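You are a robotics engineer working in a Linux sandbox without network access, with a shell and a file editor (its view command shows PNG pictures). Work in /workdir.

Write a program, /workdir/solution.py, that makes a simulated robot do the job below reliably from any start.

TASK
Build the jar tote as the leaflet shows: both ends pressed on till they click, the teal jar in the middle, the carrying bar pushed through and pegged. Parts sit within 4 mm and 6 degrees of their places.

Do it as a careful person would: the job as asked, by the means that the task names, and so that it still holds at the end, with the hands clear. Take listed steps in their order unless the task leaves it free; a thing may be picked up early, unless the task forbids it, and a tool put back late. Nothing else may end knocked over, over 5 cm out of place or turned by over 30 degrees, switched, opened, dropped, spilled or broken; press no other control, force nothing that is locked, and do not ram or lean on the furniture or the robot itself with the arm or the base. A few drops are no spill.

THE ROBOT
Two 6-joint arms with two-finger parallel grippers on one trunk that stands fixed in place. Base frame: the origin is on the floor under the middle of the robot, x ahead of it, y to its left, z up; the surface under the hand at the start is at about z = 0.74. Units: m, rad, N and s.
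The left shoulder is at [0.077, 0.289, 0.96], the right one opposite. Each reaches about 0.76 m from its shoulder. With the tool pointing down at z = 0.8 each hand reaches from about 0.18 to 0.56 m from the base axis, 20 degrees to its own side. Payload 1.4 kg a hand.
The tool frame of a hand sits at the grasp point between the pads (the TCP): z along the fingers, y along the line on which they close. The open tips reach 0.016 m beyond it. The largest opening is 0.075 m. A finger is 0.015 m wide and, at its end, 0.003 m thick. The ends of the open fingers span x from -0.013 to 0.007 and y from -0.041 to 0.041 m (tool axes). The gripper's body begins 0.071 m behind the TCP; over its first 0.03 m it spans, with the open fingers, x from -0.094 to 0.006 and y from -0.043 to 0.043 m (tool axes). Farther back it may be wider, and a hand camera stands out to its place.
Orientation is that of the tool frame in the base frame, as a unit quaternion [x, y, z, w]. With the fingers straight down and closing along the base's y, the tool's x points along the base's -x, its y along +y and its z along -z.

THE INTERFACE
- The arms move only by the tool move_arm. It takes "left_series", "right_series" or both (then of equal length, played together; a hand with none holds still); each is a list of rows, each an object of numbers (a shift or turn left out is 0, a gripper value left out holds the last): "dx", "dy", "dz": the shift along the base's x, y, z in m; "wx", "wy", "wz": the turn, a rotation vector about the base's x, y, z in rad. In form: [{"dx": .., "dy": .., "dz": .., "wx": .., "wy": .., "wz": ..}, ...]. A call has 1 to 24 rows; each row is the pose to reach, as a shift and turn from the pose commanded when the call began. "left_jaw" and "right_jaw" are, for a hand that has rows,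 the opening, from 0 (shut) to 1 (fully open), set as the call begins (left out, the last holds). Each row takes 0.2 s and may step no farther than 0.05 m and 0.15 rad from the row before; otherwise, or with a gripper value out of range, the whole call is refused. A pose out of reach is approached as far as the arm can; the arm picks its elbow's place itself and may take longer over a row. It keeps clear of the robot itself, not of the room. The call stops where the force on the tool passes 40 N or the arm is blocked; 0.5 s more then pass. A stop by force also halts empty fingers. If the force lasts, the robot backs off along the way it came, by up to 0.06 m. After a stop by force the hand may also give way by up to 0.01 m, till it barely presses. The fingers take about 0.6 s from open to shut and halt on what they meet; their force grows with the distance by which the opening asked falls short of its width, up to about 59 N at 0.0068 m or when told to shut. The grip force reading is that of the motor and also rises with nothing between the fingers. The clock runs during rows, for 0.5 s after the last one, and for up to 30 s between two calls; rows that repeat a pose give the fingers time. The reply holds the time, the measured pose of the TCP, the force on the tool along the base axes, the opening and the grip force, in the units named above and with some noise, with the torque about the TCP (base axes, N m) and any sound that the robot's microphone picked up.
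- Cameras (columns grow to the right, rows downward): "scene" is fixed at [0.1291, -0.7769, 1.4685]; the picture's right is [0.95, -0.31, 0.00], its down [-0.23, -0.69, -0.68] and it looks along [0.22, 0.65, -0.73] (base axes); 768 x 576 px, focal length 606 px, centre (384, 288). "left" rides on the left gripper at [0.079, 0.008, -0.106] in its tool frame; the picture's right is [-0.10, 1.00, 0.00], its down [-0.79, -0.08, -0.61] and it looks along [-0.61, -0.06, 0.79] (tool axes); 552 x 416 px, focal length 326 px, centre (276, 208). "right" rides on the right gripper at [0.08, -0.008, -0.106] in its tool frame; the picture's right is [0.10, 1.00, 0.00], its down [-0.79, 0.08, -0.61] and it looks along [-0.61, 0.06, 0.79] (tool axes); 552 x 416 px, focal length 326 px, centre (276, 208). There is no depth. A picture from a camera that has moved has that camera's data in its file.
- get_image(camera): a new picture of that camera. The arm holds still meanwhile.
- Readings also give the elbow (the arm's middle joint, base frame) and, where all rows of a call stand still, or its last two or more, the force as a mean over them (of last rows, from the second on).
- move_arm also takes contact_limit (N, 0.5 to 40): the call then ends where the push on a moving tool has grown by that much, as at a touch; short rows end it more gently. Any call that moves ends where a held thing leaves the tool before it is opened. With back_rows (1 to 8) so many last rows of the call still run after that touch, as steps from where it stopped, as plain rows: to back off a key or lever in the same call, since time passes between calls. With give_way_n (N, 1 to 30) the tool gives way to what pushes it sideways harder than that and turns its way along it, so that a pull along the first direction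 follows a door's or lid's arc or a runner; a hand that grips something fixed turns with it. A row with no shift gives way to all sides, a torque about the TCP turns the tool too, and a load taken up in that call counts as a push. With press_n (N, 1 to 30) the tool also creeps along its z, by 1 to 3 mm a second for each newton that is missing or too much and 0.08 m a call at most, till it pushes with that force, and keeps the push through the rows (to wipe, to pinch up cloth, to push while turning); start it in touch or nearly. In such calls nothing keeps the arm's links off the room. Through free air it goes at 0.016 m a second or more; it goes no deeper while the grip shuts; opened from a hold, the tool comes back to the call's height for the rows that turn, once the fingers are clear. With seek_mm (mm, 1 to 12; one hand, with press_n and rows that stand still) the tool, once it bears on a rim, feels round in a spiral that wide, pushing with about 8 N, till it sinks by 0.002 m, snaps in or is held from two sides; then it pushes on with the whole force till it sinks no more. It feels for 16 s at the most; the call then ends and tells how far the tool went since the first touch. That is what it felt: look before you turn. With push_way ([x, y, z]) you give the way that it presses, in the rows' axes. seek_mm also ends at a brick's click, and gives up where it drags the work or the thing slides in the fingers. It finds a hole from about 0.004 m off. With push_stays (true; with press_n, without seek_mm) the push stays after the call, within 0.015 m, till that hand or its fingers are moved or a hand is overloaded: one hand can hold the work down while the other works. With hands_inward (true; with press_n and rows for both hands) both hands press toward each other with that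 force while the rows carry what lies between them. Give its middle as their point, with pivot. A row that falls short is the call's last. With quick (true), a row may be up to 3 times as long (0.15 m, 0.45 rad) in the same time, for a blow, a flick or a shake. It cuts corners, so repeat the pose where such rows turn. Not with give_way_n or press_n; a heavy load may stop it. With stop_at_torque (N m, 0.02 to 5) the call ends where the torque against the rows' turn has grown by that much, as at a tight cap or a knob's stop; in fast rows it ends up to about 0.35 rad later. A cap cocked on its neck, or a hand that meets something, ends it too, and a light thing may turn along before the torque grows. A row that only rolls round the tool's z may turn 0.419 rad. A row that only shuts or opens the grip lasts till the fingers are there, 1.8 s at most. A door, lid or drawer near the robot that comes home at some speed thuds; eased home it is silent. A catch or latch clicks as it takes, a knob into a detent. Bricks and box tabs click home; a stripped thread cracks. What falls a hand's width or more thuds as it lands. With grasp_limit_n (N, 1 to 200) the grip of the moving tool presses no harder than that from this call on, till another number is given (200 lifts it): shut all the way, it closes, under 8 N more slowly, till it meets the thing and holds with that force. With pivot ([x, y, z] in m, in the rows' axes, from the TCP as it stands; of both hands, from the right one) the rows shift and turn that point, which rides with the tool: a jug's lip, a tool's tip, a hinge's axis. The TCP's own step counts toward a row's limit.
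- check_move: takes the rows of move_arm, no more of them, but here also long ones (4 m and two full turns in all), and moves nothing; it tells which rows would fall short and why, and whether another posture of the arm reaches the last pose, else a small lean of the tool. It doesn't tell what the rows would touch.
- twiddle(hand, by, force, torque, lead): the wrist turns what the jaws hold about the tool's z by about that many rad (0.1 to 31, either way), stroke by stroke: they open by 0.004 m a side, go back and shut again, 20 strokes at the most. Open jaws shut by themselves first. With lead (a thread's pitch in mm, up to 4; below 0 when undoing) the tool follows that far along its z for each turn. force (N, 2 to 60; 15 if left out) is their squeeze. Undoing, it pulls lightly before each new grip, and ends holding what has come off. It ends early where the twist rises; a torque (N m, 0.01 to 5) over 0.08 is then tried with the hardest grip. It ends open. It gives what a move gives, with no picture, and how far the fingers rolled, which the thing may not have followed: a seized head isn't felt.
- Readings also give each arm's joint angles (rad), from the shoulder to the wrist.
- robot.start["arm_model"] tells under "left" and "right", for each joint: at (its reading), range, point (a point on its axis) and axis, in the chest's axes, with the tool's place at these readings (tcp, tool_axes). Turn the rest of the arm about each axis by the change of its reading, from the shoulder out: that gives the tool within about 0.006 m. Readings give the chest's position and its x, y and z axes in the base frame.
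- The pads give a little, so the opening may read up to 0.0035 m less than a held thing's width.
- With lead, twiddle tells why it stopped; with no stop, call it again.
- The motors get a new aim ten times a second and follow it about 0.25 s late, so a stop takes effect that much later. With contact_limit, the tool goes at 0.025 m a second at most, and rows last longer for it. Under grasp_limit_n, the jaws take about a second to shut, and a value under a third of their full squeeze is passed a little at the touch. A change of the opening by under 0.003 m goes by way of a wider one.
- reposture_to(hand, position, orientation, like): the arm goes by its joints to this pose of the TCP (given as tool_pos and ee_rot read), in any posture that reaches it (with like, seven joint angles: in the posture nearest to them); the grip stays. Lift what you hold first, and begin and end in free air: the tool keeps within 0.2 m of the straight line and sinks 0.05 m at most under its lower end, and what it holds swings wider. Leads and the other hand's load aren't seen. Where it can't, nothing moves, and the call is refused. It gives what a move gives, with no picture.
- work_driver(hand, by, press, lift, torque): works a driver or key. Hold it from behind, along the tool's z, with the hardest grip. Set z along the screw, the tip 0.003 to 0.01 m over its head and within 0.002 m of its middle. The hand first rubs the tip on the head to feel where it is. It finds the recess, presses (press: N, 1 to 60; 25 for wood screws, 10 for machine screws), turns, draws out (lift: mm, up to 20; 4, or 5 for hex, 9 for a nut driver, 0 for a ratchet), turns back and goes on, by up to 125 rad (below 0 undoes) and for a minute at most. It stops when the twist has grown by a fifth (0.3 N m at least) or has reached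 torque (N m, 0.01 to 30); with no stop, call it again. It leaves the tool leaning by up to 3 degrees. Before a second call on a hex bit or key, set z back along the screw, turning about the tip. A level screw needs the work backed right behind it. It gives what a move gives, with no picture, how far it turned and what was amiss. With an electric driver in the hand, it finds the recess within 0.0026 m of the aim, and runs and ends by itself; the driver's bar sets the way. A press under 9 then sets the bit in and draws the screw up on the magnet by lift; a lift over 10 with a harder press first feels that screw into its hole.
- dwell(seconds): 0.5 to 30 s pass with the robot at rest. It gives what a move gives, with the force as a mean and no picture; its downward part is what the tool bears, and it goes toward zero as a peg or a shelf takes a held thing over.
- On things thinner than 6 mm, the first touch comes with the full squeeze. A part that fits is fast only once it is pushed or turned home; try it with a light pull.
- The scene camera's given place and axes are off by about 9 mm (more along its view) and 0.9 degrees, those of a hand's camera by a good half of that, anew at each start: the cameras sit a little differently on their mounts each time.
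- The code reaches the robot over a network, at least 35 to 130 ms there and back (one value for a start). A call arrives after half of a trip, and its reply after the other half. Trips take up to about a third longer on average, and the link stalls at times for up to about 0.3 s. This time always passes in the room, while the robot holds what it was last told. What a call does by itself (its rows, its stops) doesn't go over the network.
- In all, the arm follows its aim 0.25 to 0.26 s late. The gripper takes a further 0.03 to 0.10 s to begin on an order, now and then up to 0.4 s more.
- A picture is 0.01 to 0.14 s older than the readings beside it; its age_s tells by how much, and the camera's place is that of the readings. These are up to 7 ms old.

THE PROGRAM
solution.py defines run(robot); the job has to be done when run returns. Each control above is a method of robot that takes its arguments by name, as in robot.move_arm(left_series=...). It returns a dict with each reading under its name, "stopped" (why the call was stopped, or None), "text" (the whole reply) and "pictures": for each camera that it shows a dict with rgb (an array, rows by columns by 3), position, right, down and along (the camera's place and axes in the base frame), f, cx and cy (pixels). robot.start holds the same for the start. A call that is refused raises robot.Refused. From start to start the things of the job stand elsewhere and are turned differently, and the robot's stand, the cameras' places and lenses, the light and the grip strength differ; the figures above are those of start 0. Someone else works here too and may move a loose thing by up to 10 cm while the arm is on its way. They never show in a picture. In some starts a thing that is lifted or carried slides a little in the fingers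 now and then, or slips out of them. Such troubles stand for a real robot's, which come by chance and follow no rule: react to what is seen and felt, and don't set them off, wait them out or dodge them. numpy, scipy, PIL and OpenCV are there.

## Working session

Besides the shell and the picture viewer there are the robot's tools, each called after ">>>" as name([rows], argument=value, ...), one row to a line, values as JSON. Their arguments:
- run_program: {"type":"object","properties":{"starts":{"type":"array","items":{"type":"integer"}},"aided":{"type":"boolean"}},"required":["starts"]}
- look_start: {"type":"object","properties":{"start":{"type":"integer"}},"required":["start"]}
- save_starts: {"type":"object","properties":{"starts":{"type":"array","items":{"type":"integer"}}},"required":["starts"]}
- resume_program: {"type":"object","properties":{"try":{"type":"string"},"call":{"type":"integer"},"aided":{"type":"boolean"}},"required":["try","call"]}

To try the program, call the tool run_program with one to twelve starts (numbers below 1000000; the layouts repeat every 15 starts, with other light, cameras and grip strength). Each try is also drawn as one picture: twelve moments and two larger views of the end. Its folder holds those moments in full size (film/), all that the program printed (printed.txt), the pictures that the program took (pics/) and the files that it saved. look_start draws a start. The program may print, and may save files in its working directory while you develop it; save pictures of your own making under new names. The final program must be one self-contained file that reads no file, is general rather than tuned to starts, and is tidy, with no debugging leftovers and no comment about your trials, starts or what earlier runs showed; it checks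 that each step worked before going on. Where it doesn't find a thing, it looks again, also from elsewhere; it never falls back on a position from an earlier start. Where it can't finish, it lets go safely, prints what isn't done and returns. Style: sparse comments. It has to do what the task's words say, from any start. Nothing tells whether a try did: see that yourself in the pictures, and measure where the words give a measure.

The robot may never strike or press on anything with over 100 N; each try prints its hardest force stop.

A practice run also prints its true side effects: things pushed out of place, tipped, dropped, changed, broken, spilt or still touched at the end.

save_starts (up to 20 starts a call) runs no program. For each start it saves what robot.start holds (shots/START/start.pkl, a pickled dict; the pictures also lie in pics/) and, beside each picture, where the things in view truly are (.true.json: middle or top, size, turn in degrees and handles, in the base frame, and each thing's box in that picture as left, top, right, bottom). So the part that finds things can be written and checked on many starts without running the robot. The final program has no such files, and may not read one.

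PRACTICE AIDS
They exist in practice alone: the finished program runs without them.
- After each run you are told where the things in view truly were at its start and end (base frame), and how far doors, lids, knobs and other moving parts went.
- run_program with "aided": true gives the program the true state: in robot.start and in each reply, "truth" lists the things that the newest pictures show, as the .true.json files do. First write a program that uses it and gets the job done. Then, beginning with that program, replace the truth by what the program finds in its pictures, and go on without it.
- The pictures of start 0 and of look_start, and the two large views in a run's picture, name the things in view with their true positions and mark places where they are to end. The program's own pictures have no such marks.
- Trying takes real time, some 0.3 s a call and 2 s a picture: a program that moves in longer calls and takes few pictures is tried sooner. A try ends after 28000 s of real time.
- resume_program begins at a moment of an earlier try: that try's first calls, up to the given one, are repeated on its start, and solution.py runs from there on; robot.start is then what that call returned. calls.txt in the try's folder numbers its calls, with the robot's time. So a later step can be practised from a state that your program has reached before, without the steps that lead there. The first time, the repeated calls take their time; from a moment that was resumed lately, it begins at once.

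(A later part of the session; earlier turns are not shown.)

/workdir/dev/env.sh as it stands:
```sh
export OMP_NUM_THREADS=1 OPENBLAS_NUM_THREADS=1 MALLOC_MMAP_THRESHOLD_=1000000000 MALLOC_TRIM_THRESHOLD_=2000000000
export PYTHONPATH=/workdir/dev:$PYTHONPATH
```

>>> run_program(starts=[247,248,249,250,251,252,253,254,255,256], aided=false)

```text
start 247: the program ran to its end; ended at 791 s after 409 calls; force stops 0; side effects: none; picture: runs/037_start247/film.png
truly, at the start (base frame, m): tote floor middle [0.368, 0.015, 0.751], turned -88.0 degrees; turned peg middle [0.39, -0.306, 0.766], turned 72.0 degrees; turned peg middle [0.213, -0.256, 0.766], turned 147.0 degrees; side slat middle [0.591, -0.016, 0.754], turned -82.0 degrees; side slat middle [0.527, 0.064, 0.754], turned -83.0 degrees; side slat middle [0.246, 0.156, 0.754], turned -94.0 degrees; side slat middle [0.305, 0.392, 0.754], turned 98.0 degrees; painted jar middle [0.535, -0.219, 0.77], turned 97.0 degrees; painted jar middle [0.28, -0.214, 0.77], turned -10.0 degrees; painted jar middle [0.444, -0.239, 0.77], turned -130.0 degrees; carrying bar middle [0.398, -0.147, 0.748], turned 0.0 degrees; tote end middle [0.427, 0.333, 0.833], turned -79.0 degrees; tote end middle [0.441, 0.264, 0.833], turned -79.0 degrees; small pink t-shirt middle [0.372, -0.506, 0.766]; peg block middle [0.295, -0.305, 0.754], turned -90.0 degrees; slotted stand middle [0.434, 0.299, 0.758], turned -79.0 degrees
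truly, at the end (base frame, m): tote floor middle [0.368, 0.015, 0.751], turned -88.0 degrees; turned peg middle [0.372, -0.116, 0.91], turned 135.0 degrees; turned peg middle [0.365, 0.145, 0.91], turned 172.0 degrees; side slat middle [0.411, 0.017, 0.808], turned -88.0 degrees; side slat middle [0.411, 0.017, 0.78], turned -88.0 degrees; side slat middle [0.325, 0.014, 0.78], turned -88.0 degrees; side slat middle [0.325, 0.014, 0.808], turned -88.0 degrees; painted jar middle [0.37, -0.052, 0.782], turned -76.0 degrees; painted jar middle [0.368, 0.015, 0.782], turned -44.0 degrees; painted jar middle [0.365, 0.083, 0.782], turned -5.0 degrees; carrying bar middle [0.369, 0.014, 0.897], turned -88.0 degrees; tote end middle [0.364, 0.13, 0.838], turned 92.0 degrees; tote end middle [0.372, -0.1, 0.838], turned -88.0 degrees; small pink t-shirt middle [0.372, -0.506, 0.766]; slotted stand middle [0.434, 0.299, 0.758], turned -79.0 degrees; peg block middle [0.295, -0.305, 0.754], turned -90.0 degrees
The tote is built.

start 248: the program ran to its end; ended at 897 s after 453 calls; force stops 0; side effects: none; picture: runs/037_start248/film.png
truly, at the start (base frame, m): tote floor middle [0.434, -0.069, 0.751], turned -87.0 degrees; turned peg middle [0.262, -0.386, 0.766], turned 23.0 degrees; turned peg middle [0.313, -0.175, 0.766], turned 57.0 degrees; side slat middle [0.542, -0.076, 0.754], turned 90.0 degrees; side slat middle [0.605, -0.067, 0.754], turned -87.0 degrees; side slat middle [0.276, 0.215, 0.754], turned -89.0 degrees; side slat middle [0.5, 0.33, 0.754], turned -177.0 degrees; painted jar middle [0.508, -0.329, 0.77], turned 102.0 degrees; painted jar middle [0.285, -0.311, 0.77], turned -35.0 degrees; painted jar middle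 [0.37, -0.313, 0.77], turned -27.0 degrees; carrying bar middle [0.45, -0.245, 0.748], turned 0.0 degrees; tote end middle [0.531, 0.201, 0.833], turned -106.0 degrees; tote end middle [0.512, 0.134, 0.833], turned -106.0 degrees; slotted stand middle [0.521, 0.168, 0.758], turned -106.0 degrees; peg block middle [0.345, -0.405, 0.754], turned -90.0 degrees
truly, at the end (base frame, m): tote floor middle [0.434, -0.069, 0.751], turned -87.0 degrees; turned peg middle [0.442, -0.202, 0.91], turned -180.0 degrees; turned peg middle [0.428, 0.06, 0.91], turned 56.0 degrees; side slat middle [0.477, -0.067, 0.78], turned 93.0 degrees; side slat middle [0.477, -0.067, 0.808], turned -87.0 degrees; side slat middle [0.392, -0.072, 0.78], turned -87.0 degrees; side slat middle [0.391, -0.072, 0.808], turned 93.0 degrees; painted jar middle [0.437, -0.136, 0.782], turned -54.0 degrees; painted jar middle [0.435, -0.07, 0.782], turned -36.0 degrees; painted jar middle [0.43, -0.003, 0.782], turned -12.0 degrees; carrying bar middle [0.435, -0.07, 0.897], turned -87.0 degrees; tote end middle [0.428, 0.045, 0.838], turned -87.0 degrees; tote end middle [0.44, -0.184, 0.838], turned -87.0 degrees; peg block middle [0.345, -0.405, 0.754], turned -90.0 degrees; small pink t-shirt middle [0.422, -0.606, 0.766]; slotted stand middle [0.52, 0.165, 0.758], turned -106.0 degrees
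Setback: the jar is not where it was.
Setback: the jar is not where it was.
The tote is built.

start 249: the program ran to its end; ended at 905 s after 466 calls; force stops 0; side effects: none; picture: runs/037_start249/film.png
truly, at the start (base frame, m): tote floor middle [0.425, -0.077, 0.751], turned -125.0 degrees; turned peg middle [0.326, -0.49, 0.766], turned 66.0 degrees; turned peg middle [0.485, -0.491, 0.766], turned -12.0 degrees; side slat middle [0.514, 0.097, 0.754], turned 3.0 degrees; side slat middle [0.595, -0.083, 0.754], turned -80.0 degrees; side slat middle [0.404, 0.278, 0.754], turned 83.0 degrees; side slat middle [0.324, 0.222, 0.754], turned -94.0 degrees; painted jar middle [0.562, -0.339, 0.77], turned 12.0 degrees; painted jar middle [0.333, -0.335, 0.77], turned 10.0 degrees; painted jar middle [0.453, -0.31, 0.77], turned 18.0 degrees; carrying bar middle [0.454, -0.244, 0.748], turned -1.0 degrees; tote end middle [0.535, 0.275, 0.833], turned -69.0 degrees; tote end middle [0.56, 0.209, 0.833], turned -69.0 degrees; peg block middle [0.345, -0.405, 0.754], turned -90.0 degrees; small pink t-shirt middle [0.422, -0.606, 0.766]; slotted stand middle [0.547, 0.242, 0.758], turned -69.0 degrees
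truly, at the end (base frame, m): tote floor middle [0.425, -0.076, 0.751], turned -125.0 degrees; turned peg middle [0.351, -0.185, 0.91], turned 120.0 degrees; turned peg middle [0.501, 0.032, 0.91], turned 152.0 degrees; side slat middle [0.461, -0.1, 0.808], turned 55.0 degrees; side slat middle [0.46, -0.101, 0.78], turned -125.0 degrees; side slat middle [0.39, -0.052, 0.808], turned -125.0 degrees; side slat middle [0.39, -0.052, 0.78], turned -125.0 degrees; painted jar middle [0.387, -0.131, 0.782], turned 176.0 degrees; painted jar middle [0.425, -0.077, 0.782], turned 9.0 degrees; painted jar middle [0.464, -0.02, 0.782], turned 101.0 degrees; carrying bar middle [0.425, -0.076, 0.897], turned 55.0 degrees; tote end middle [0.359, -0.17, 0.838], turned -125.0 degrees; tote end middle [0.491, 0.018, 0.838], turned -125.0 degrees; peg block middle [0.345, -0.405, 0.754], turned -90.0 degrees; small pink t-shirt middle [0.422, -0.606, 0.766]; slotted stand middle [0.547, 0.242, 0.758], turned -69.0 degrees
The tote is built.

start 250: the program ran to its end; ended at 877 s after 489 calls; force stops 0; side effects: none; picture: runs/037_start250/film.png
truly, at the start (base frame, m): tote floor middle [0.422, -0.079, 0.751], turned -91.0 degrees; turned peg middle [0.296, -0.146, 0.766], turned 76.0 degrees; turned peg middle [0.299, -0.476, 0.766], turned -126.0 degrees; side slat middle [0.552, -0.05, 0.754], turned 93.0 degrees; side slat middle [0.616, -0.087, 0.754], turned -95.0 degrees; side slat middle [0.287, 0.134, 0.754], turned -93.0 degrees; side slat middle [0.354, 0.225, 0.754], turned -87.0 degrees; painted jar middle [0.57, -0.322, 0.77], turned 25.0 degrees; painted jar middle [0.34, -0.313, 0.77], turned 63.0 degrees; painted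 jar middle [0.452, -0.367, 0.77], turned -31.0 degrees; carrying bar middle [0.505, -0.246, 0.748], turned 1.0 degrees; tote end middle [0.524, 0.238, 0.833], turned -62.0 degrees; tote end middle [0.557, 0.176, 0.833], turned -62.0 degrees; slotted stand middle [0.54, 0.207, 0.758], turned -62.0 degrees; peg block middle [0.345, -0.405, 0.754], turned -90.0 degrees
truly, at the end (base frame, m): tote floor middle [0.437, -0.082, 0.751], turned -85.0 degrees; turned peg middle [0.427, 0.048, 0.91], turned 89.0 degrees; side slat middle [0.48, -0.079, 0.808], turned 95.0 degrees; side slat middle [0.394, -0.085, 0.808], turned -85.0 degrees; side slat middle [0.48, -0.078, 0.78], turned -85.0 degrees; side slat middle [0.395, -0.086, 0.78], turned -85.0 degrees; painted jar middle [0.443, -0.149, 0.782], turned -130.0 degrees; painted jar middle [0.438, -0.082, 0.782], turned 88.0 degrees; painted jar middle [0.429, -0.015, 0.782], turned -71.0 degrees; carrying bar middle [0.437, -0.083, 0.897], turned -85.0 degrees; tote end middle [0.447, -0.197, 0.838], turned -85.0 degrees; tote end middle [0.427, 0.033, 0.838], turned -85.0 degrees; peg block middle [0.345, -0.405, 0.754], turned -90.0 degrees; small pink t-shirt middle [0.422, -0.606, 0.766]
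The tote is built.

start 251: the program ran to its end; ended at 883 s after 446 calls; force stops 0; side effects: none; picture: runs/037_start251/film.png
truly, at the start (base frame, m): tote floor middle [0.401, 0.033, 0.751], turned -97.0 degrees; turned peg middle [0.248, -0.145, 0.766], turned 28.0 degrees; turned peg middle [0.233, -0.411, 0.766], turned 166.0 degrees; side slat middle [0.414, -0.141, 0.754], turned 0.0 degrees; side slat middle [0.562, 0.055, 0.754], turned -79.0 degrees; side slat middle [0.382, 0.306, 0.754], turned 111.0 degrees; side slat middle [0.253, 0.121, 0.754], turned -85.0 degrees; painted jar middle [0.44, -0.263, 0.77], turned -113.0 degrees; painted jar middle [0.249, -0.286, 0.77], turned 173.0 degrees; painted jar middle [0.347, -0.263, 0.77], turned -135.0 degrees; carrying bar middle [0.4, -0.195, 0.748], turned 0.0 degrees; tote end middle [0.518, 0.308, 0.833], turned -84.0 degrees; tote end middle [0.525, 0.238, 0.833], turned -84.0 degrees; peg block middle [0.295, -0.355, 0.754], turned -90.0 degrees; slotted stand middle [0.521, 0.273, 0.758], turned -84.0 degrees; leaflet middle [0.713, -0.032, 0.873], turned -91.0 degrees
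truly, at the end (base frame, m): tote floor middle [0.401, 0.034, 0.751], turned -97.0 degrees; turned peg middle [0.417, 0.164, 0.91], turned 44.0 degrees; turned peg middle [0.385, -0.096, 0.91], turned -22.0 degrees; side slat middle [0.359, 0.039, 0.808], turned 83.0 degrees; side slat middle [0.444, 0.029, 0.808], turned -97.0 degrees; side slat middle [0.359, 0.04, 0.78], turned 83.0 degrees; side slat middle [0.444, 0.03, 0.78], turned -97.0 degrees; painted jar middle [0.41, 0.101, 0.782], turned 31.0 degrees; painted jar middle [0.4, 0.033, 0.782], turned -108.0 degrees; painted jar middle [0.392, -0.033, 0.782], turned 42.0 degrees; carrying bar middle [0.401, 0.034, 0.897], turned 83.0 degrees; tote end middle [0.415, 0.149, 0.838], turned -97.0 degrees; tote end middle [0.387, -0.08, 0.838], turned -97.0 degrees; peg block middle [0.295, -0.355, 0.754], turned -90.0 degrees; small pink t-shirt middle [0.372, -0.556, 0.766]
Setback: the left arm was stopped: stopped in row 14 (left hand): the held thing left the tool; the commanded pose is now the measured one.
The tote is built.

start 252: the program ran to its end; ended at 1494 s after 751 calls; force stops 0; side effects: none; picture: runs/037_start252/film.png
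truly, at the start (base frame, m): tote floor middle [0.319, 0.024, 0.751], turned -113.0 degrees; turned peg middle [0.283, -0.411, 0.766], turned 26.0 degrees; turned peg middle [0.278, -0.313, 0.766], turned -93.0 degrees; side slat middle [0.476, 0.023, 0.754], turned -79.0 degrees; side slat middle [0.586, 0.013, 0.754], turned -89.0 degrees; side slat middle [0.27, 0.322, 0.754], turned 87.0 degrees; side slat middle [0.456, 0.37, 0.754], turned -180.0 degrees; painted jar middle [0.49, -0.283, 0.77], turned -35.0 degrees; painted jar middle [0.283, -0.261, 0.77], turned -168.0 degrees; painted jar middle [0.374, -0.267, 0.77], turned -22.0 degrees; carrying bar middle [0.376, -0.147, 0.748], turned -2.0 degrees; tote end middle [0.411, 0.289, 0.833], turned -88.0 degrees; tote end middle [0.414, 0.219, 0.833], turned -88.0 degrees; slotted stand middle [0.413, 0.254, 0.758], turned -88.0 degrees; peg block middle [0.295, -0.355, 0.754], turned -90.0 degrees; leaflet middle [0.711, -0.024, 0.873], turned -89.0 degrees
truly, at the end (base frame, m): tote floor middle [0.346, 0.019, 0.795], turned -150.0 degrees; turned peg middle [0.349, -0.101, 0.747], turned 66.0 degrees; turned peg middle [0.555, -0.074, 0.747], turned -124.0 degrees; side slat middle [0.374, -0.03, 0.751], turned -150.0 degrees; side slat middle [0.383, -0.045, 0.837], turned -158.0 degrees; side slat middle [0.363, -0.011, 0.837], turned -153.0 degrees; side slat middle [0.36, -0.006, 0.751], turned 30.0 degrees; painted jar middle [0.44, -0.047, 0.765], turned -144.0 degrees; painted jar middle [0.388, -0.085, 0.764], turned 62.0 degrees; painted jar middle [0.323, -0.102, 0.773], turned -78.0 degrees; carrying bar middle [0.416, -0.11, 0.794], turned 30.0 degrees; tote end middle [0.488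, 0.002, 0.795], turned -150.0 degrees; tote end middle [0.289, -0.113, 0.795], turned -150.0 degrees; slotted stand middle [0.413, 0.254, 0.758], turned -88.0 degrees; peg block middle [0.295, -0.355, 0.754], turned -90.0 degrees; small pink t-shirt middle [0.372, -0.556, 0.766]
Setback: the right arm was stopped: stopped in row 9 (right hand): the arm was blocked; the commanded pose is now the measured one.
Setback: the right arm was stopped: out of reach.
Setback: the right arm was stopped: out of reach.
Setback: the bar is not where it was.
Setback: the bar is not where it was.
Setback: the right arm was stopped: out of reach.
Setback: the right arm was stopped: out of reach.
Setback: the right arm was stopped: out of reach.
Setback: the right arm was stopped: out of reach.
Not done: bar's first end, peg, peg, peg

start 253: the program ran to its end; ended at 905 s after 447 calls; force stops 0; side effects: none; picture: runs/037_start253/film.png
truly, at the start (base frame, m): tote floor middle [0.414, -0.052, 0.751], turned -96.0 degrees; turned peg middle [0.318, -0.104, 0.766], turned 61.0 degrees; turned peg middle [0.269, -0.244, 0.766], turned -54.0 degrees; side slat middle [0.512, -0.026, 0.754], turned 93.0 degrees; side slat middle [0.594, 0.042, 0.754], turned -80.0 degrees; side slat middle [0.311, 0.169, 0.754], turned 93.0 degrees; side slat middle [0.367, 0.233, 0.754], turned -85.0 degrees; painted jar middle [0.524, -0.309, 0.77], turned 27.0 degrees; painted jar middle [0.32, -0.307, 0.77], turned 12.0 degrees; painted jar middle [0.417, -0.315, 0.77], turned 2.0 degrees; carrying bar middle [0.461, -0.239, 0.748], turned -4.0 degrees; tote end middle [0.48, 0.252, 0.833], turned -96.0 degrees; tote end middle [0.473, 0.182, 0.833], turned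 -96.0 degrees; slotted stand middle [0.477, 0.217, 0.758], turned -96.0 degrees; peg block middle [0.345, -0.405, 0.754], turned -90.0 degrees
truly, at the end (base frame, m): tote floor middle [0.414, -0.052, 0.751], turned -95.0 degrees; turned peg middle [0.427, 0.078, 0.91], turned 46.0 degrees; turned peg middle [0.403, -0.183, 0.91], turned 105.0 degrees; side slat middle [0.372, -0.048, 0.808], turned 85.0 degrees; side slat middle [0.457, -0.056, 0.808], turned -95.0 degrees; side slat middle [0.457, -0.056, 0.78], turned 85.0 degrees; side slat middle [0.372, -0.049, 0.78], turned -95.0 degrees; painted jar middle [0.421, 0.014, 0.782], turned 139.0 degrees; painted jar middle [0.414, -0.052, 0.782], turned 35.0 degrees; painted jar middle [0.408, -0.119, 0.782], turned -174.0 degrees; carrying bar middle [0.415, -0.052, 0.897], turned -95.0 degrees; tote end middle [0.425, 0.062, 0.838], turned -95.0 degrees; tote end middle [0.404, -0.167, 0.838], turned -95.0 degrees; peg block middle [0.345, -0.405, 0.754], turned -90.0 degrees; slotted stand middle [0.476, 0.214, 0.758], turned -96.0 degrees; small pink t-shirt middle [0.422, -0.606, 0.766]
The tote is built.

start 254: the program ran to its end; ended at 1250 s after 644 calls; force stops 0; side effects: none; picture: runs/037_start254/film.png
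truly, at the start (base frame, m): tote floor middle [0.422, -0.08, 0.751], turned -90.0 degrees; turned peg middle [0.35, -0.337, 0.766], turned 25.0 degrees; turned peg middle [0.399, -0.284, 0.766], turned 71.0 degrees; side slat middle [0.304, -0.05, 0.754], turned 91.0 degrees; side slat middle [0.522, -0.068, 0.754], turned -82.0 degrees; side slat middle [0.302, 0.252, 0.754], turned -94.0 degrees; side slat middle [0.443, 0.25, 0.754], turned 100.0 degrees; painted jar middle [0.544, -0.342, 0.77], turned 20.0 degrees; painted jar middle [0.296, -0.294, 0.77], turned -91.0 degrees; painted jar middle [0.462, -0.36, 0.77], turned -34.0 degrees; carrying bar middle [0.45, -0.245, 0.748], turned 0.0 degrees; tote end middle [0.567, 0.265, 0.833], turned -86.0 degrees; tote end middle [0.572, 0.195, 0.833], turned -86.0 degrees; peg block middle [0.345, -0.405, 0.754], turned -90.0 degrees; slotted stand middle [0.57, 0.23, 0.758], turned -86.0 degrees; leaflet middle [0.714, -0.1, 0.873], turned -89.0 degrees
truly, at the end (base frame, m): tote floor middle [0.42, -0.12, 0.751], turned -90.0 degrees; turned peg middle [0.421, -0.251, 0.91], turned -154.0 degrees; turned peg middle [0.418, 0.011, 0.91], turned 105.0 degrees; side slat middle [0.463, -0.12, 0.78], turned 91.0 degrees; side slat middle [0.377, -0.12, 0.808], turned 90.0 degrees; side slat middle [0.377, -0.12, 0.78], turned 90.0 degrees; side slat middle [0.464, -0.119, 0.808], turned 90.0 degrees; painted jar middle [0.42, -0.189, 0.782], turned -141.0 degrees; painted jar middle [0.421, -0.119, 0.782], turned -32.0 degrees; painted jar middle [0.419, -0.052, 0.782], turned 39.0 degrees; carrying bar middle [0.419, -0.12, 0.897], turned -90.0 degrees; tote end middle [0.419, -0.005, 0.838], turned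 -90.0 degrees; tote end middle [0.421, -0.235, 0.838], turned -90.0 degrees; peg block middle [0.345, -0.405, 0.754], turned -90.0 degrees; small pink t-shirt middle [0.422, -0.606, 0.766]; slotted stand middle [0.569, 0.23, 0.758], turned -86.0 degrees
Setback: the peg does not go in.
The tote is built.

start 255: the program ran to its end; ended at 819 s after 423 calls; force stops 0; side effects: none; picture: runs/037_start255/film.png
truly, at the start (base frame, m): tote floor middle [0.384, -0.024, 0.751], turned -91.0 degrees; turned peg middle [0.24, -0.507, 0.766], turned 113.0 degrees; turned peg middle [0.31, -0.492, 0.766], turned 152.0 degrees; side slat middle [0.481, -0.038, 0.754], turned -93.0 degrees; side slat middle [0.293, 0.004, 0.754], turned -90.0 degrees; side slat middle [0.237, 0.205, 0.754], turned -94.0 degrees; side slat middle [0.396, 0.268, 0.754], turned 96.0 degrees; painted jar middle [0.447, -0.324, 0.77], turned -41.0 degrees; painted jar middle [0.257, -0.313, 0.77], turned 3.0 degrees; painted jar middle [0.33, -0.315, 0.77], turned -101.0 degrees; carrying bar middle [0.402, -0.235, 0.748], turned -5.0 degrees; tote end middle [0.519, 0.258, 0.833], turned -99.0 degrees; tote end middle [0.508, 0.189, 0.833], turned -99.0 degrees; slotted stand middle [0.513, 0.224, 0.758], turned -99.0 degrees; peg block middle [0.295, -0.405, 0.754], turned -90.0 degrees; leaflet middle [0.713, 0.013, 0.873], turned -87.0 degrees
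truly, at the end (base frame, m): tote floor middle [0.383, -0.025, 0.751], turned -91.0 degrees; turned peg middle [0.385, 0.106, 0.91], turned -35.0 degrees; turned peg middle [0.383, -0.157, 0.91], turned -140.0 degrees; side slat middle [0.426, -0.025, 0.808], turned -91.0 degrees; side slat middle [0.426, -0.025, 0.78], turned -90.0 degrees; side slat middle [0.339, -0.024, 0.808], turned -91.0 degrees; painted jar middle [0.381, -0.023, 0.782], turned -80.0 degrees; painted jar middle [0.38, -0.092, 0.782], turned 94.0 degrees; carrying bar middle [0.383, -0.026, 0.897], turned -90.0 degrees; tote end middle [0.384, 0.09, 0.838], turned -91.0 degrees; tote end middle [0.382, -0.14, 0.838], turned -91.0 degrees; peg block middle [0.295, -0.405, 0.754], turned -90.0 degrees; small pink t-shirt middle [0.372, -0.606, 0.766]; slotted stand middle [0.513, 0.224, 0.758], turned -99.0 degrees
The tote is built.

start 256: the program ran to its end; ended at 836 s after 441 calls; force stops 0; side effects: none; picture: runs/037_start256/film.png
truly, at the start (base frame, m): tote floor middle [0.439, -0.076, 0.751], turned -82.0 degrees; turned peg middle [0.328, -0.275, 0.766], turned 73.0 degrees; turned peg middle [0.282, -0.466, 0.766], turned -100.0 degrees; side slat middle [0.576, -0.059, 0.754], turned -89.0 degrees; side slat middle [0.62, -0.039, 0.754], turned -92.0 degrees; side slat middle [0.294, 0.154, 0.754], turned 87.0 degrees; side slat middle [0.353, 0.271, 0.754], turned 94.0 degrees; painted jar middle [0.592, -0.336, 0.77], turned 25.0 degrees; painted jar middle [0.329, -0.33, 0.77], turned 2.0 degrees; painted jar middle [0.484, -0.337, 0.77], turned 36.0 degrees; carrying bar middle [0.463, -0.24, 0.748], turned 1.0 degrees; tote end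 middle [0.517, 0.255, 0.833], turned -53.0 degrees; tote end middle [0.559, 0.199, 0.833], turned -53.0 degrees; peg block middle [0.345, -0.405, 0.754], turned -90.0 degrees; slotted stand middle [0.538, 0.227, 0.758], turned -53.0 degrees; small pink t-shirt middle [0.422, -0.606, 0.766]
truly, at the end (base frame, m): tote floor middle [0.439, -0.076, 0.751], turned -82.0 degrees; turned peg middle [0.42, 0.055, 0.91], turned 68.0 degrees; turned peg middle [0.458, -0.205, 0.91], turned 81.0 degrees; side slat middle [0.481, -0.069, 0.78], turned -82.0 degrees; side slat middle [0.482, -0.069, 0.808], turned -82.0 degrees; side slat middle [0.396, -0.082, 0.78], turned 98.0 degrees; side slat middle [0.396, -0.083, 0.808], turned -82.0 degrees; painted jar middle [0.448, -0.144, 0.782], turned -117.0 degrees; painted jar middle [0.439, -0.077, 0.782], turned 55.0 degrees; painted jar middle [0.429, -0.009, 0.782], turned 76.0 degrees; carrying bar middle [0.439, -0.075, 0.897], turned -82.0 degrees; tote end middle [0.455, -0.19, 0.838], turned -82.0 degrees; tote end middle [0.423, 0.038, 0.838], turned -82.0 degrees; peg block middle [0.345, -0.405, 0.754], turned -90.0 degrees; small pink t-shirt middle [0.422, -0.606, 0.766]; slotted stand middle [0.537, 0.228, 0.758], turned -53.0 degrees
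The tote is built.
```

View /workdir/runs/037_start252/film.png

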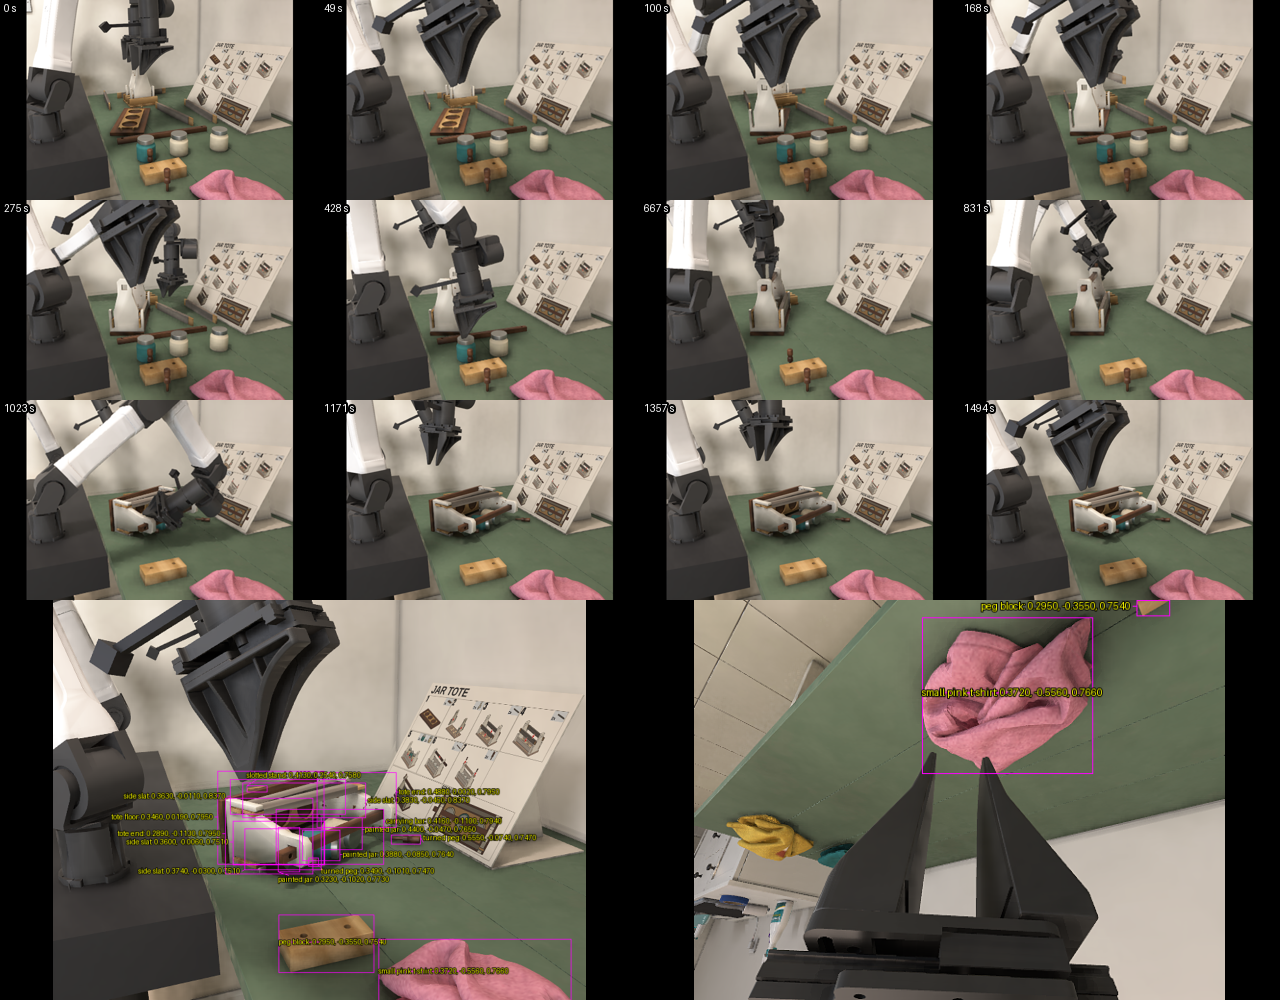

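```bash
cd /workdir/runs/037_start252; ls; ls pics | wc -l; ls pics | head -5; head -5 calls.txt; grep -n -i "block\|reach\|stopp" calls.txt | head -20; cat printed.txt; cat /workdir/dev/raw.py; cat /workdir/dev/x_main.py
```

```text
calls.txt
film
film.png
pics
printed.txt
solution.py
530
000_left.json
000_left.png
000_right.json
000_right.png
000_scene.json
1 3.5 s move_arm
2 6.7 s move_arm
3 6.8 s get_image
4 11.3 s move_arm
5 11.4 s get_image
Setback: the right arm was stopped: stopped in row 9 (right hand): the arm was blocked; the commanded pose is now the measured one.
Setback: the right arm was stopped: out of reach.
Setback: the right arm was stopped: out of reach.
Setback: the bar is not where it was.
Setback: the bar is not where it was.
Setback: the right arm was stopped: out of reach.
Setback: the right arm was stopped: out of reach.
Setback: the right arm was stopped: out of reach.
Setback: the right arm was stopped: out of reach.
Not done: bar's first end, peg, peg, peg
"raw.py run size n1 n2 ... : the program's own pictures nearest to these call numbers"
import sys,glob,cv2,numpy as np
fs={int(f.split('/')[-1].split('_')[0]):f for f in glob.glob(f'/workdir/runs/{sys.argv[1]}/pics/*.png')}
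size=int(sys.argv[2]); ims=[]
for a in sys.argv[3:]:
    n=min(fs,key=lambda k:abs(k-int(a))); im=cv2.imread(fs[n])
    if 'scene' not in fs[n]: im=im[::-1,::-1]
    im=cv2.resize(im,(size,size*3//4),interpolation=cv2.INTER_AREA).copy(); cv2.putText(im,fs[n].split('/')[-1],(4,14),0,.45,(0,255,255),1); ims.append(im)
k=max(1,min(len(ims),1700//size))
while len(ims)%k: ims.append(ims[0]*0)
cv2.imwrite('/workdir/dev/m1.png',np.vstack([np.hstack(ims[i:i+k]) for i in range(0,len(ims),k)]))
import sys; sys.path.insert(0,'/workdir/dev')
import harness
from harness import *
import resource,traceback
PLAN={}
def run(robot):
    bot,J=begin(robot); st=int(os.getcwd().split('start')[-1])
    if J is None:
        J=Job(bot); J.drops=list(PLAN.get(st,())); J.prepare(); w=J.world; say('lacking',J.scout.lacking(),w.wall,w.leaflet); checkpoint(J,w)
    w=J.world; troubles=0
    def drop(t):
        if t.kind in getattr(J,'drops',()) and (t.kind not in ('slat','jar','end') or sum(x.site is not None for x in w.all(t.kind))>=st%2+(t.kind=='slat')): J.drops.remove(t.kind); return True
    harness.DROP=drop
    for n in range(STEPS):
        try:
            if J.advance(): break
        except Trouble as e:
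            say('TROUBLE',e); J.setbacks+=1; troubles+=1
            if troubles>=LIMIT: break
        except Exception: say('CRASH',traceback.format_exc()); break
        checkpoint(J,w,n)
    for arm in w.arms:
        try: J.withdraw(arm)
        except Trouble as e: say('TROUBLE',e)
    say('UNDONE',J.undone(),'troubles',troubles,'MB',resource.getrusage(0).ru_maxrss//1000)
LIMIT=8; STEPS=70
```

```bash
cd /workdir/runs/037_start252; awk '$2>640 && $2<1060' calls.txt | awk '{printf "%s:%s%s ", $1, $2, substr($4,1,1)} END{print ""}'; ls pics/*.png | awk -F/ '{printf "%s ", $2}' | sed 's/.png//g' | tr ' ' '\n' | awk -F_ '$1>330 && $1<560' | tr '\n' ' '
```

```text
345:642.6m 346:642.7g 347:645.0m 348:646.5m 349:648.1m 350:648.2g 351:653.1m 352:657.1m 353:657.2g 354:662.1m 355:666.7m 356:668.9m 357:669.0g 358:670.1m 359:671.9m 360:674.7m 361:674.8g 362:680.4m 363:684.6m 364:684.7g 365:687.2m 366:687.3g 367:690.6m 368:691.8m 369:693.5m 370:696.9m 371:697.0g 372:702.0m 373:706.6m 374:708.8m 375:708.8g 376:710.8m 377:710.9g 378:715.5m 379:715.6g 380:717.7m 381:719.6m 382:721.2m 383:721.2g 384:722.8m 385:724.4m 386:726.0m 387:727.5m 388:727.6g 389:732.6m 390:735.6m 391:735.7g 392:738.2m 393:738.3g 394:738.6g 395:743.9m 396:748.2m 397:748.3g 398:750.5m 399:750.6g 400:755.4m 401:758.4m 402:758.5g 403:761.3m 404:761.4g 405:764.4m 406:764.5g 407:764.8g 408:767.0m 409:768.5m 410:769.9m 411:770.0g 412:775.0m 413:777.9m 414:778.0g 415:780.9m 416:781.0g 417:781.2g 418:786.6m 419:791.2m 420:795.4m 421:795.5g 422:797.8m 423:799.2m 424:800.8m 425:800.9g 426:802.8m 427:804.1m 428:804.2g 429:809.0m 430:811.8m 431:811.9g 432:815.4m 433:815.5g 434:819.1m 435:819.2g 436:820.3m 437:822.1m 438:824.9m 439:825.0g 440:825.3g 441:831.4m 442:835.4m 443:835.4g 444:841.4m 445:845.2m 446:845.2g 447:850.6m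 448:855.2m 449:856.4m 450:856.5g 451:859.2m 452:859.3g 453:862.8m 454:864.2m 455:865.2m 456:866.9m 457:870.3m 458:870.4g 459:875.2m 460:879.8m 461:880.8m 462:880.9g 463:882.7m 464:882.8g 465:885.0m 466:886.7m 467:888.8m 468:890.5m 469:892.5m 470:894.7m 471:896.7m 472:898.9m 473:900.8m 474:902.8m 475:904.8m 476:909.4m 477:911.8m 478:911.9g 479:915.5m 480:915.6g 481:915.9g 482:921.0m 483:921.9m 484:921.9g 485:924.6m 486:926.4m 487:928.6m 488:930.4m 489:932.4m 490:934.6m 491:936.6m 492:938.4m 493:940.1m 494:941.9m 495:943.7m 496:948.4m 497:950.8m 498:950.9g 499:953.5m 500:953.6g 501:953.9g 502:956.5m 503:958.7m 504:960.8m 505:962.8m 506:964.9m 507:966.8m 508:968.6m 509:970.6m 510:972.2m 511:974.0m 512:975.6m 513:980.2m 514:982.6m 515:982.7g 516:985.8m 517:994.4m 518:995.2m 519:999.9m 520:1004.4m 521:1007.0m 522:1007.1g 523:1012.6m 524:1014.4m 525:1016.2m 526:1020.8m 527:1020.9g 528:1023.4m 529:1028.0m 530:1031.2m 531:1031.3g 532:1033.7m 533:1037.1m 534:1037.2g 535:1040.7m 536:1040.8g 537:1044.6m 538:1046.6m 539:1046.7g 540:1050.4m 541:1050.5g 542:1054.4m 543:1059.0m 
335_left 337_left 344_left 348_left 350_left 353_right 357_right 367_right 369_right 371_right 373_right 377_left 378_right 384_right 386_right 389_right 390_right 392_right 396_right 399_right 404_right 408_right 411_right 413_right 418_right 423_right 425_right 427_left 431_left 436_left 439_left 441_right 442_left 446_left 448_left 451_left 453_left 455_right 456_left 460_left 463_left 465_right 466_left 471_left 475_left 478_left 481_left 483_left 485_left 489_right 490_left 494_right 497_left 501_right 503_right 509_right 514_right 516_right 530_right 532_right 533_right 537_left 551_left 553_right 554_left 
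```

```bash
cd /workdir/dev; . ./env.sh; cat ../runs/037_start252/pics/455_right.json; python raw.py 037_start252 340 413 418 423 425 427 431 436 439 441 442 446 448 451 453 455 456 460 463 465 466 471 475 478 481 483
```

```text
{"position": [0.326, 0.0259, 0.9978], "right": [-0.932, 0.3568, -0.064], "down": [0.0379, 0.2715, 0.9617], "along": [0.3605, 0.8938, -0.2666], "f": 325.5, "cx": 276.0, "cy": 208.0, "age_s": 0.049}
```

View /workdir/dev/m1.png

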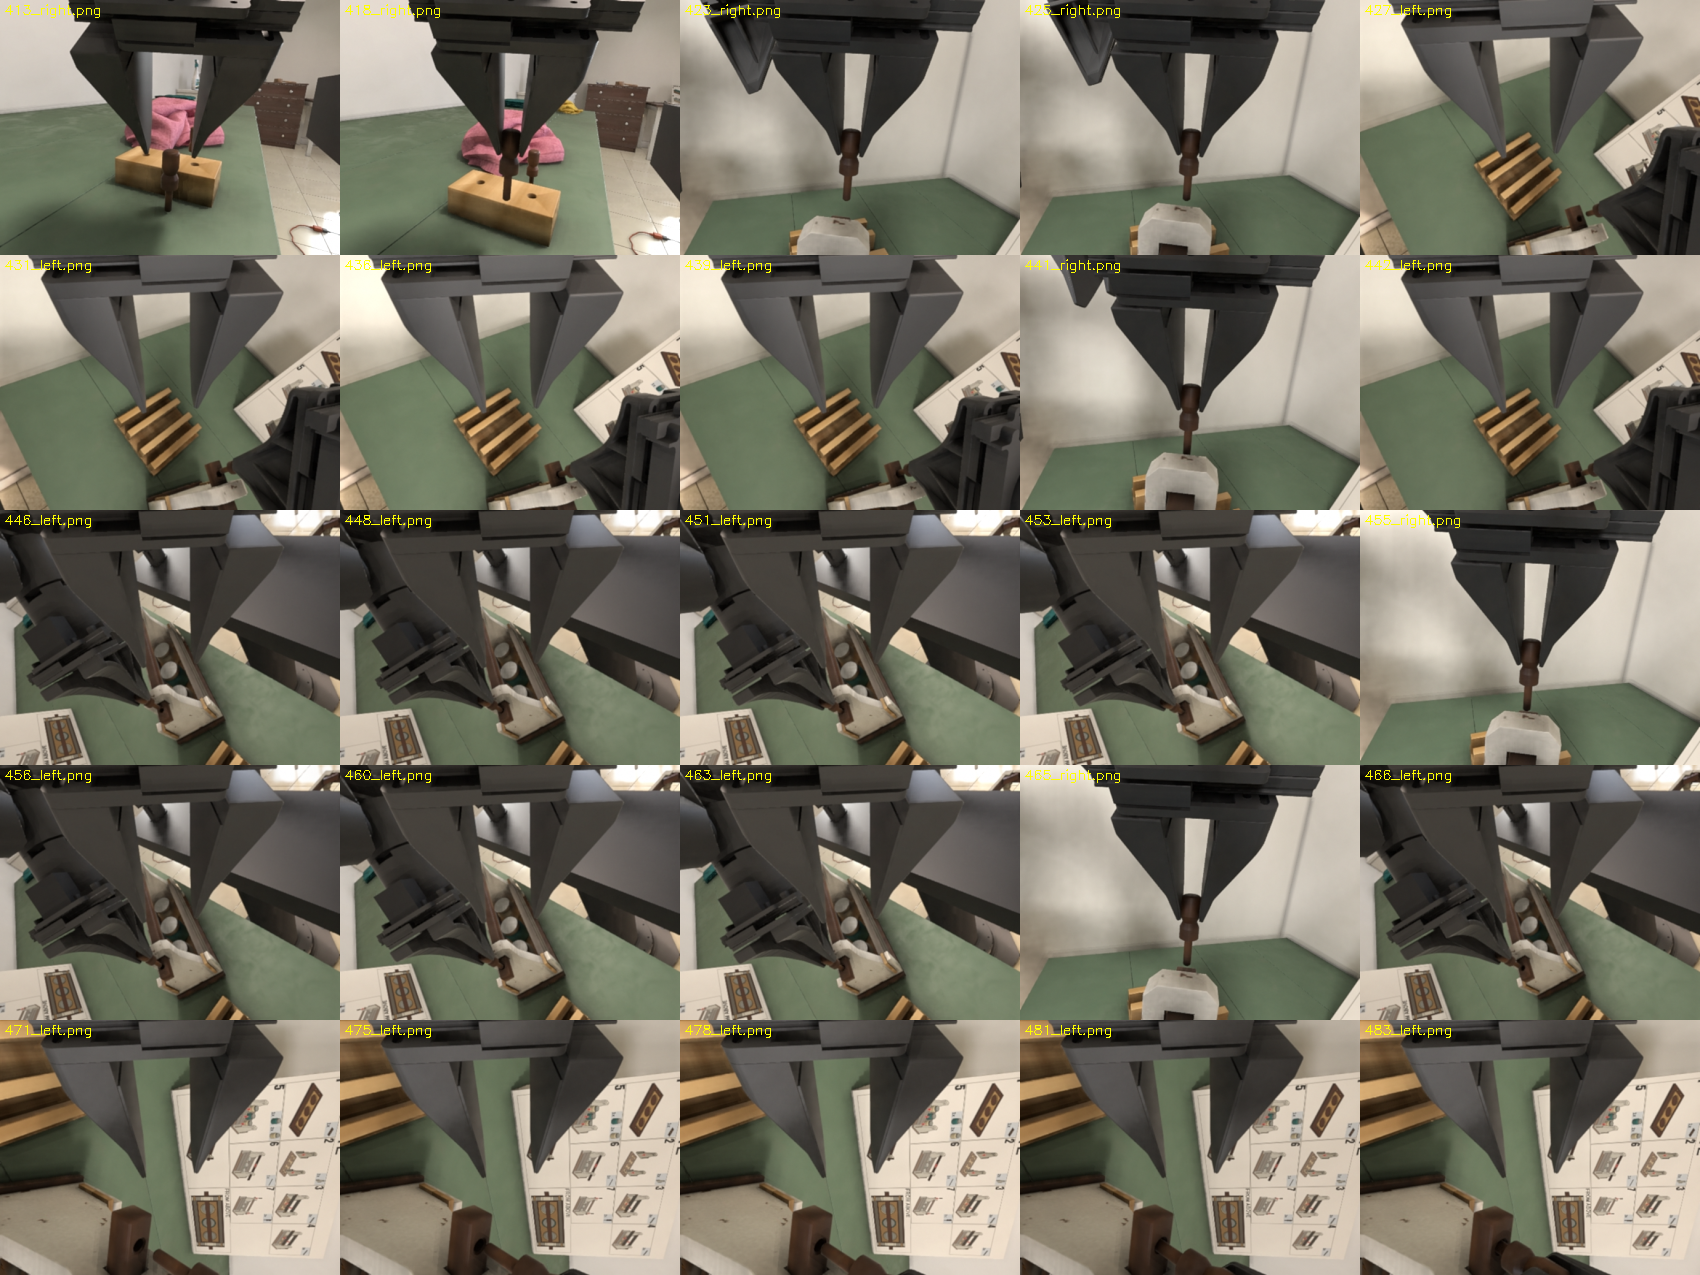

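```bash
cd /workdir/dev; . ./env.sh; python raw.py 037_start252 420 485 489 490 494 497 501 503 509 514 516 530 532 533 537 551 553; ls ../runs/037_start252/pics/*.png | awk -F/ '{printf "%s ", $5}' | sed 's/.png//g' | tr ' ' '\n' | awk -F_ '$1>550 && $1<640' | tr '\n' ' '
```

```text
551_left 553_right 554_left 569_left 576_right 581_right 586_right 589_right 591_right 594_right 596_right 601_left 603_left 605_left 609_left 611_left 613_left 617_right 619_right 621_right 622_scene 624_right 626_right 628_right 631_left 633_left 635_left 638_left 
```

View /workdir/dev/m1.png

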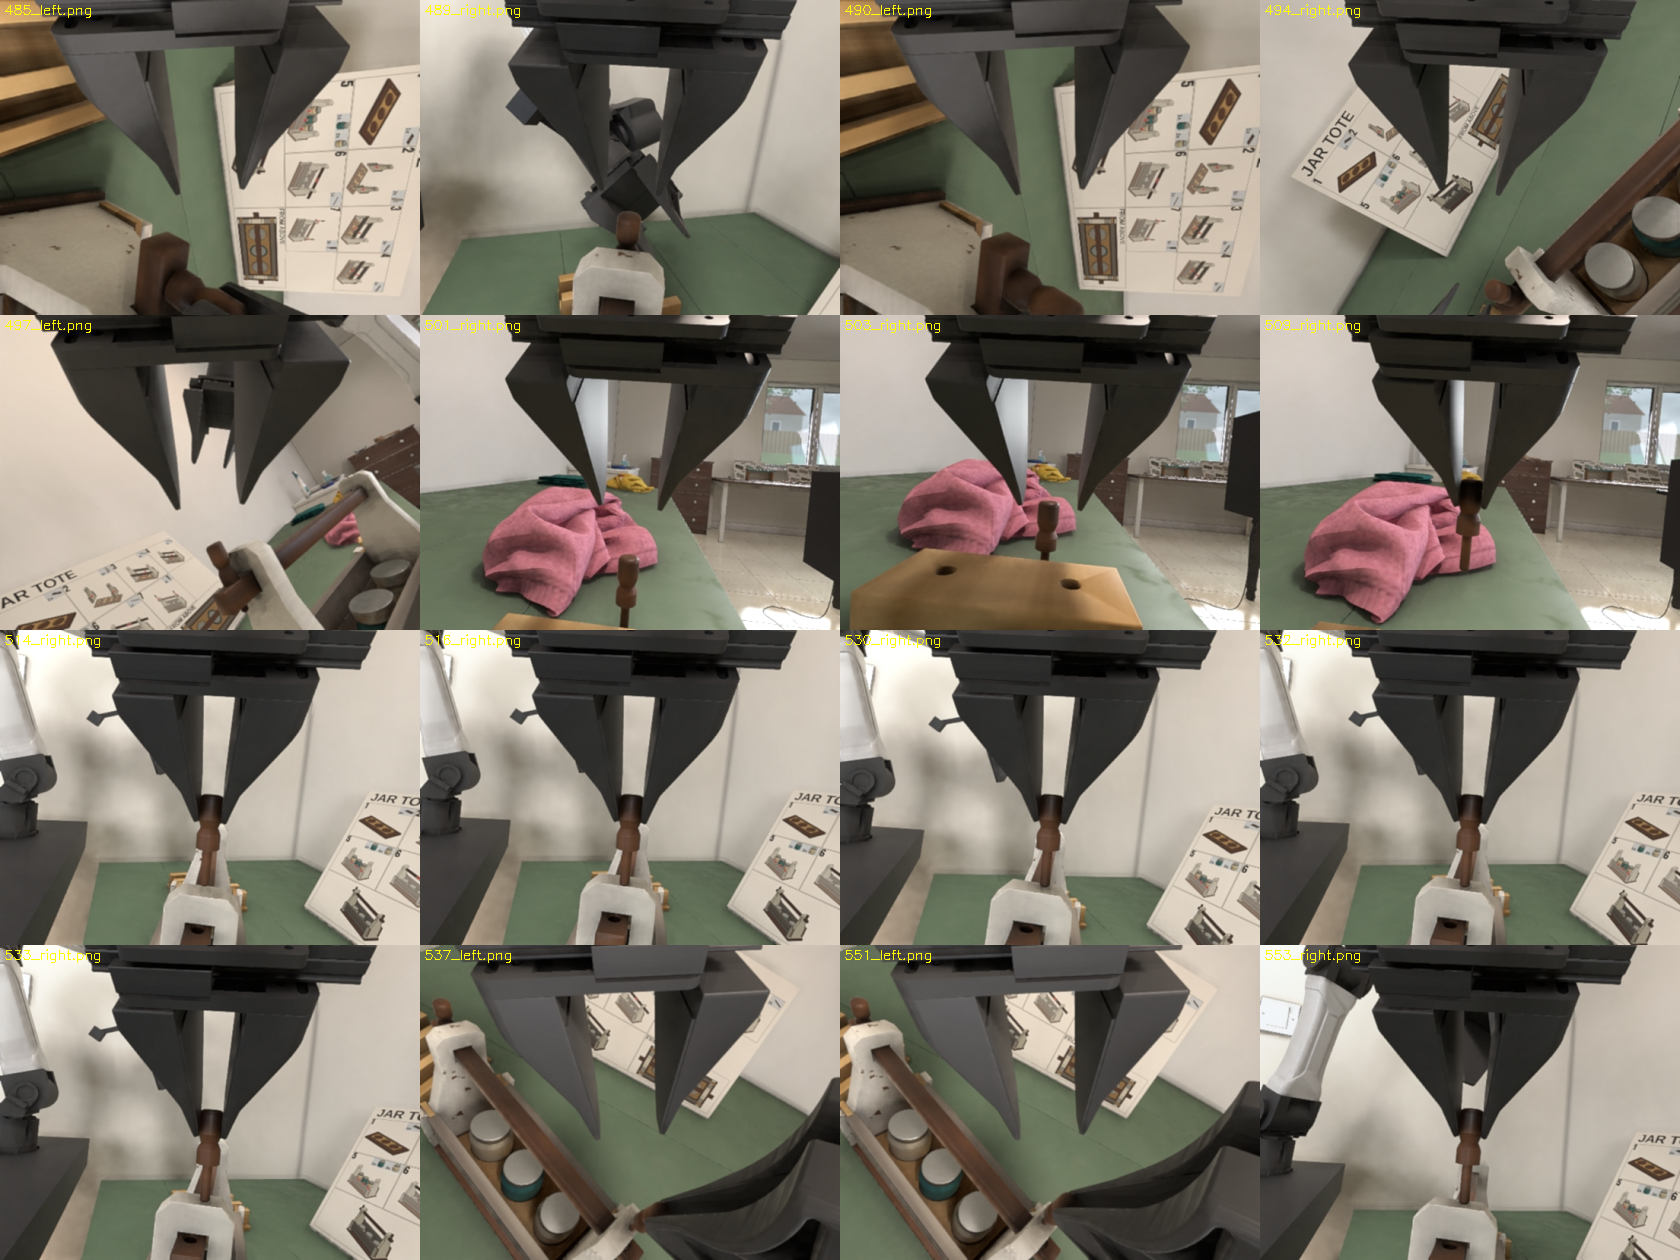

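```bash
cd /workdir/dev; . ./env.sh; python raw.py 037_start252 420 554 569 576 581 586 589 591 594; cd ../runs/037_start252; for n in 514_right 516_right 530_right 532_right 533_right 553_right 576_right; do cat pics/$n.json; echo; done; ls film
```

```text
{"position": [0.2205, -0.224, 0.9863], "right": [-0.9278, 0.3681, -0.0607], "down": [-0.0292, 0.0905, 0.9955], "along": [0.372, 0.9254, -0.0732], "f": 325.5, "cx": 276.0, "cy": 208.0, "age_s": 0.038}
{"position": [0.2251, -0.2265, 0.9782], "right": [-0.9316, 0.3581, -0.0622], "down": [-0.0335, 0.0857, 0.9957], "along": [0.3619, 0.9298, -0.0679], "f": 325.5, "cx": 276.0, "cy": 208.0, "age_s": 0.05}
{"position": [0.2296, -0.2194, 0.9672], "right": [-0.9292, 0.3608, -0.0811], "down": [-0.0687, 0.047, 0.9966], "along": [0.3634, 0.9315, -0.0189], "f": 325.5, "cx": 276.0, "cy": 208.0, "age_s": 0.03}
{"position": [0.2294, -0.223, 0.9761], "right": [-0.9322, 0.3573, -0.0588], "down": [-0.0322, 0.0799, 0.9963], "along": [0.3606, 0.9306, -0.063], "f": 325.5, "cx": 276.0, "cy": 208.0, "age_s": 0.037}
{"position": [0.2293, -0.2228, 0.9761], "right": [-0.9326, 0.3562, -0.0588], "down": [-0.0323, 0.08, 0.9963], "along": [0.3595, 0.931, -0.0631], "f": 325.5, "cx": 276.0, "cy": 208.0, "age_s": 0.051}
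{"position": [0.2295, -0.2224, 0.9548], "right": [-0.9313, 0.3601, -0.054], "down": [-0.0727, -0.0387, 0.9967], "along": [0.3568, 0.9321, 0.0622], "f": 325.5, "cx": 276.0, "cy": 208.0, "age_s": 0.044}
{"position": [0.4447, -0.0742, 0.9069], "right": [0.8962, 0.2164, -0.3873], "down": [0.2611, -0.963, 0.066], "along": [-0.3587, -0.1603, -0.9196], "f": 325.5, "cx": 276.0, "cy": 208.0, "age_s": 0.025}
00_0s.png
01_49s.png
02_100s.png
03_168s.png
04_275s.png
05_428s.png
06_667s.png
07_831s.png
08_1023s.png
09_1171s.png
10_1357s.png
11_1494s.png
```

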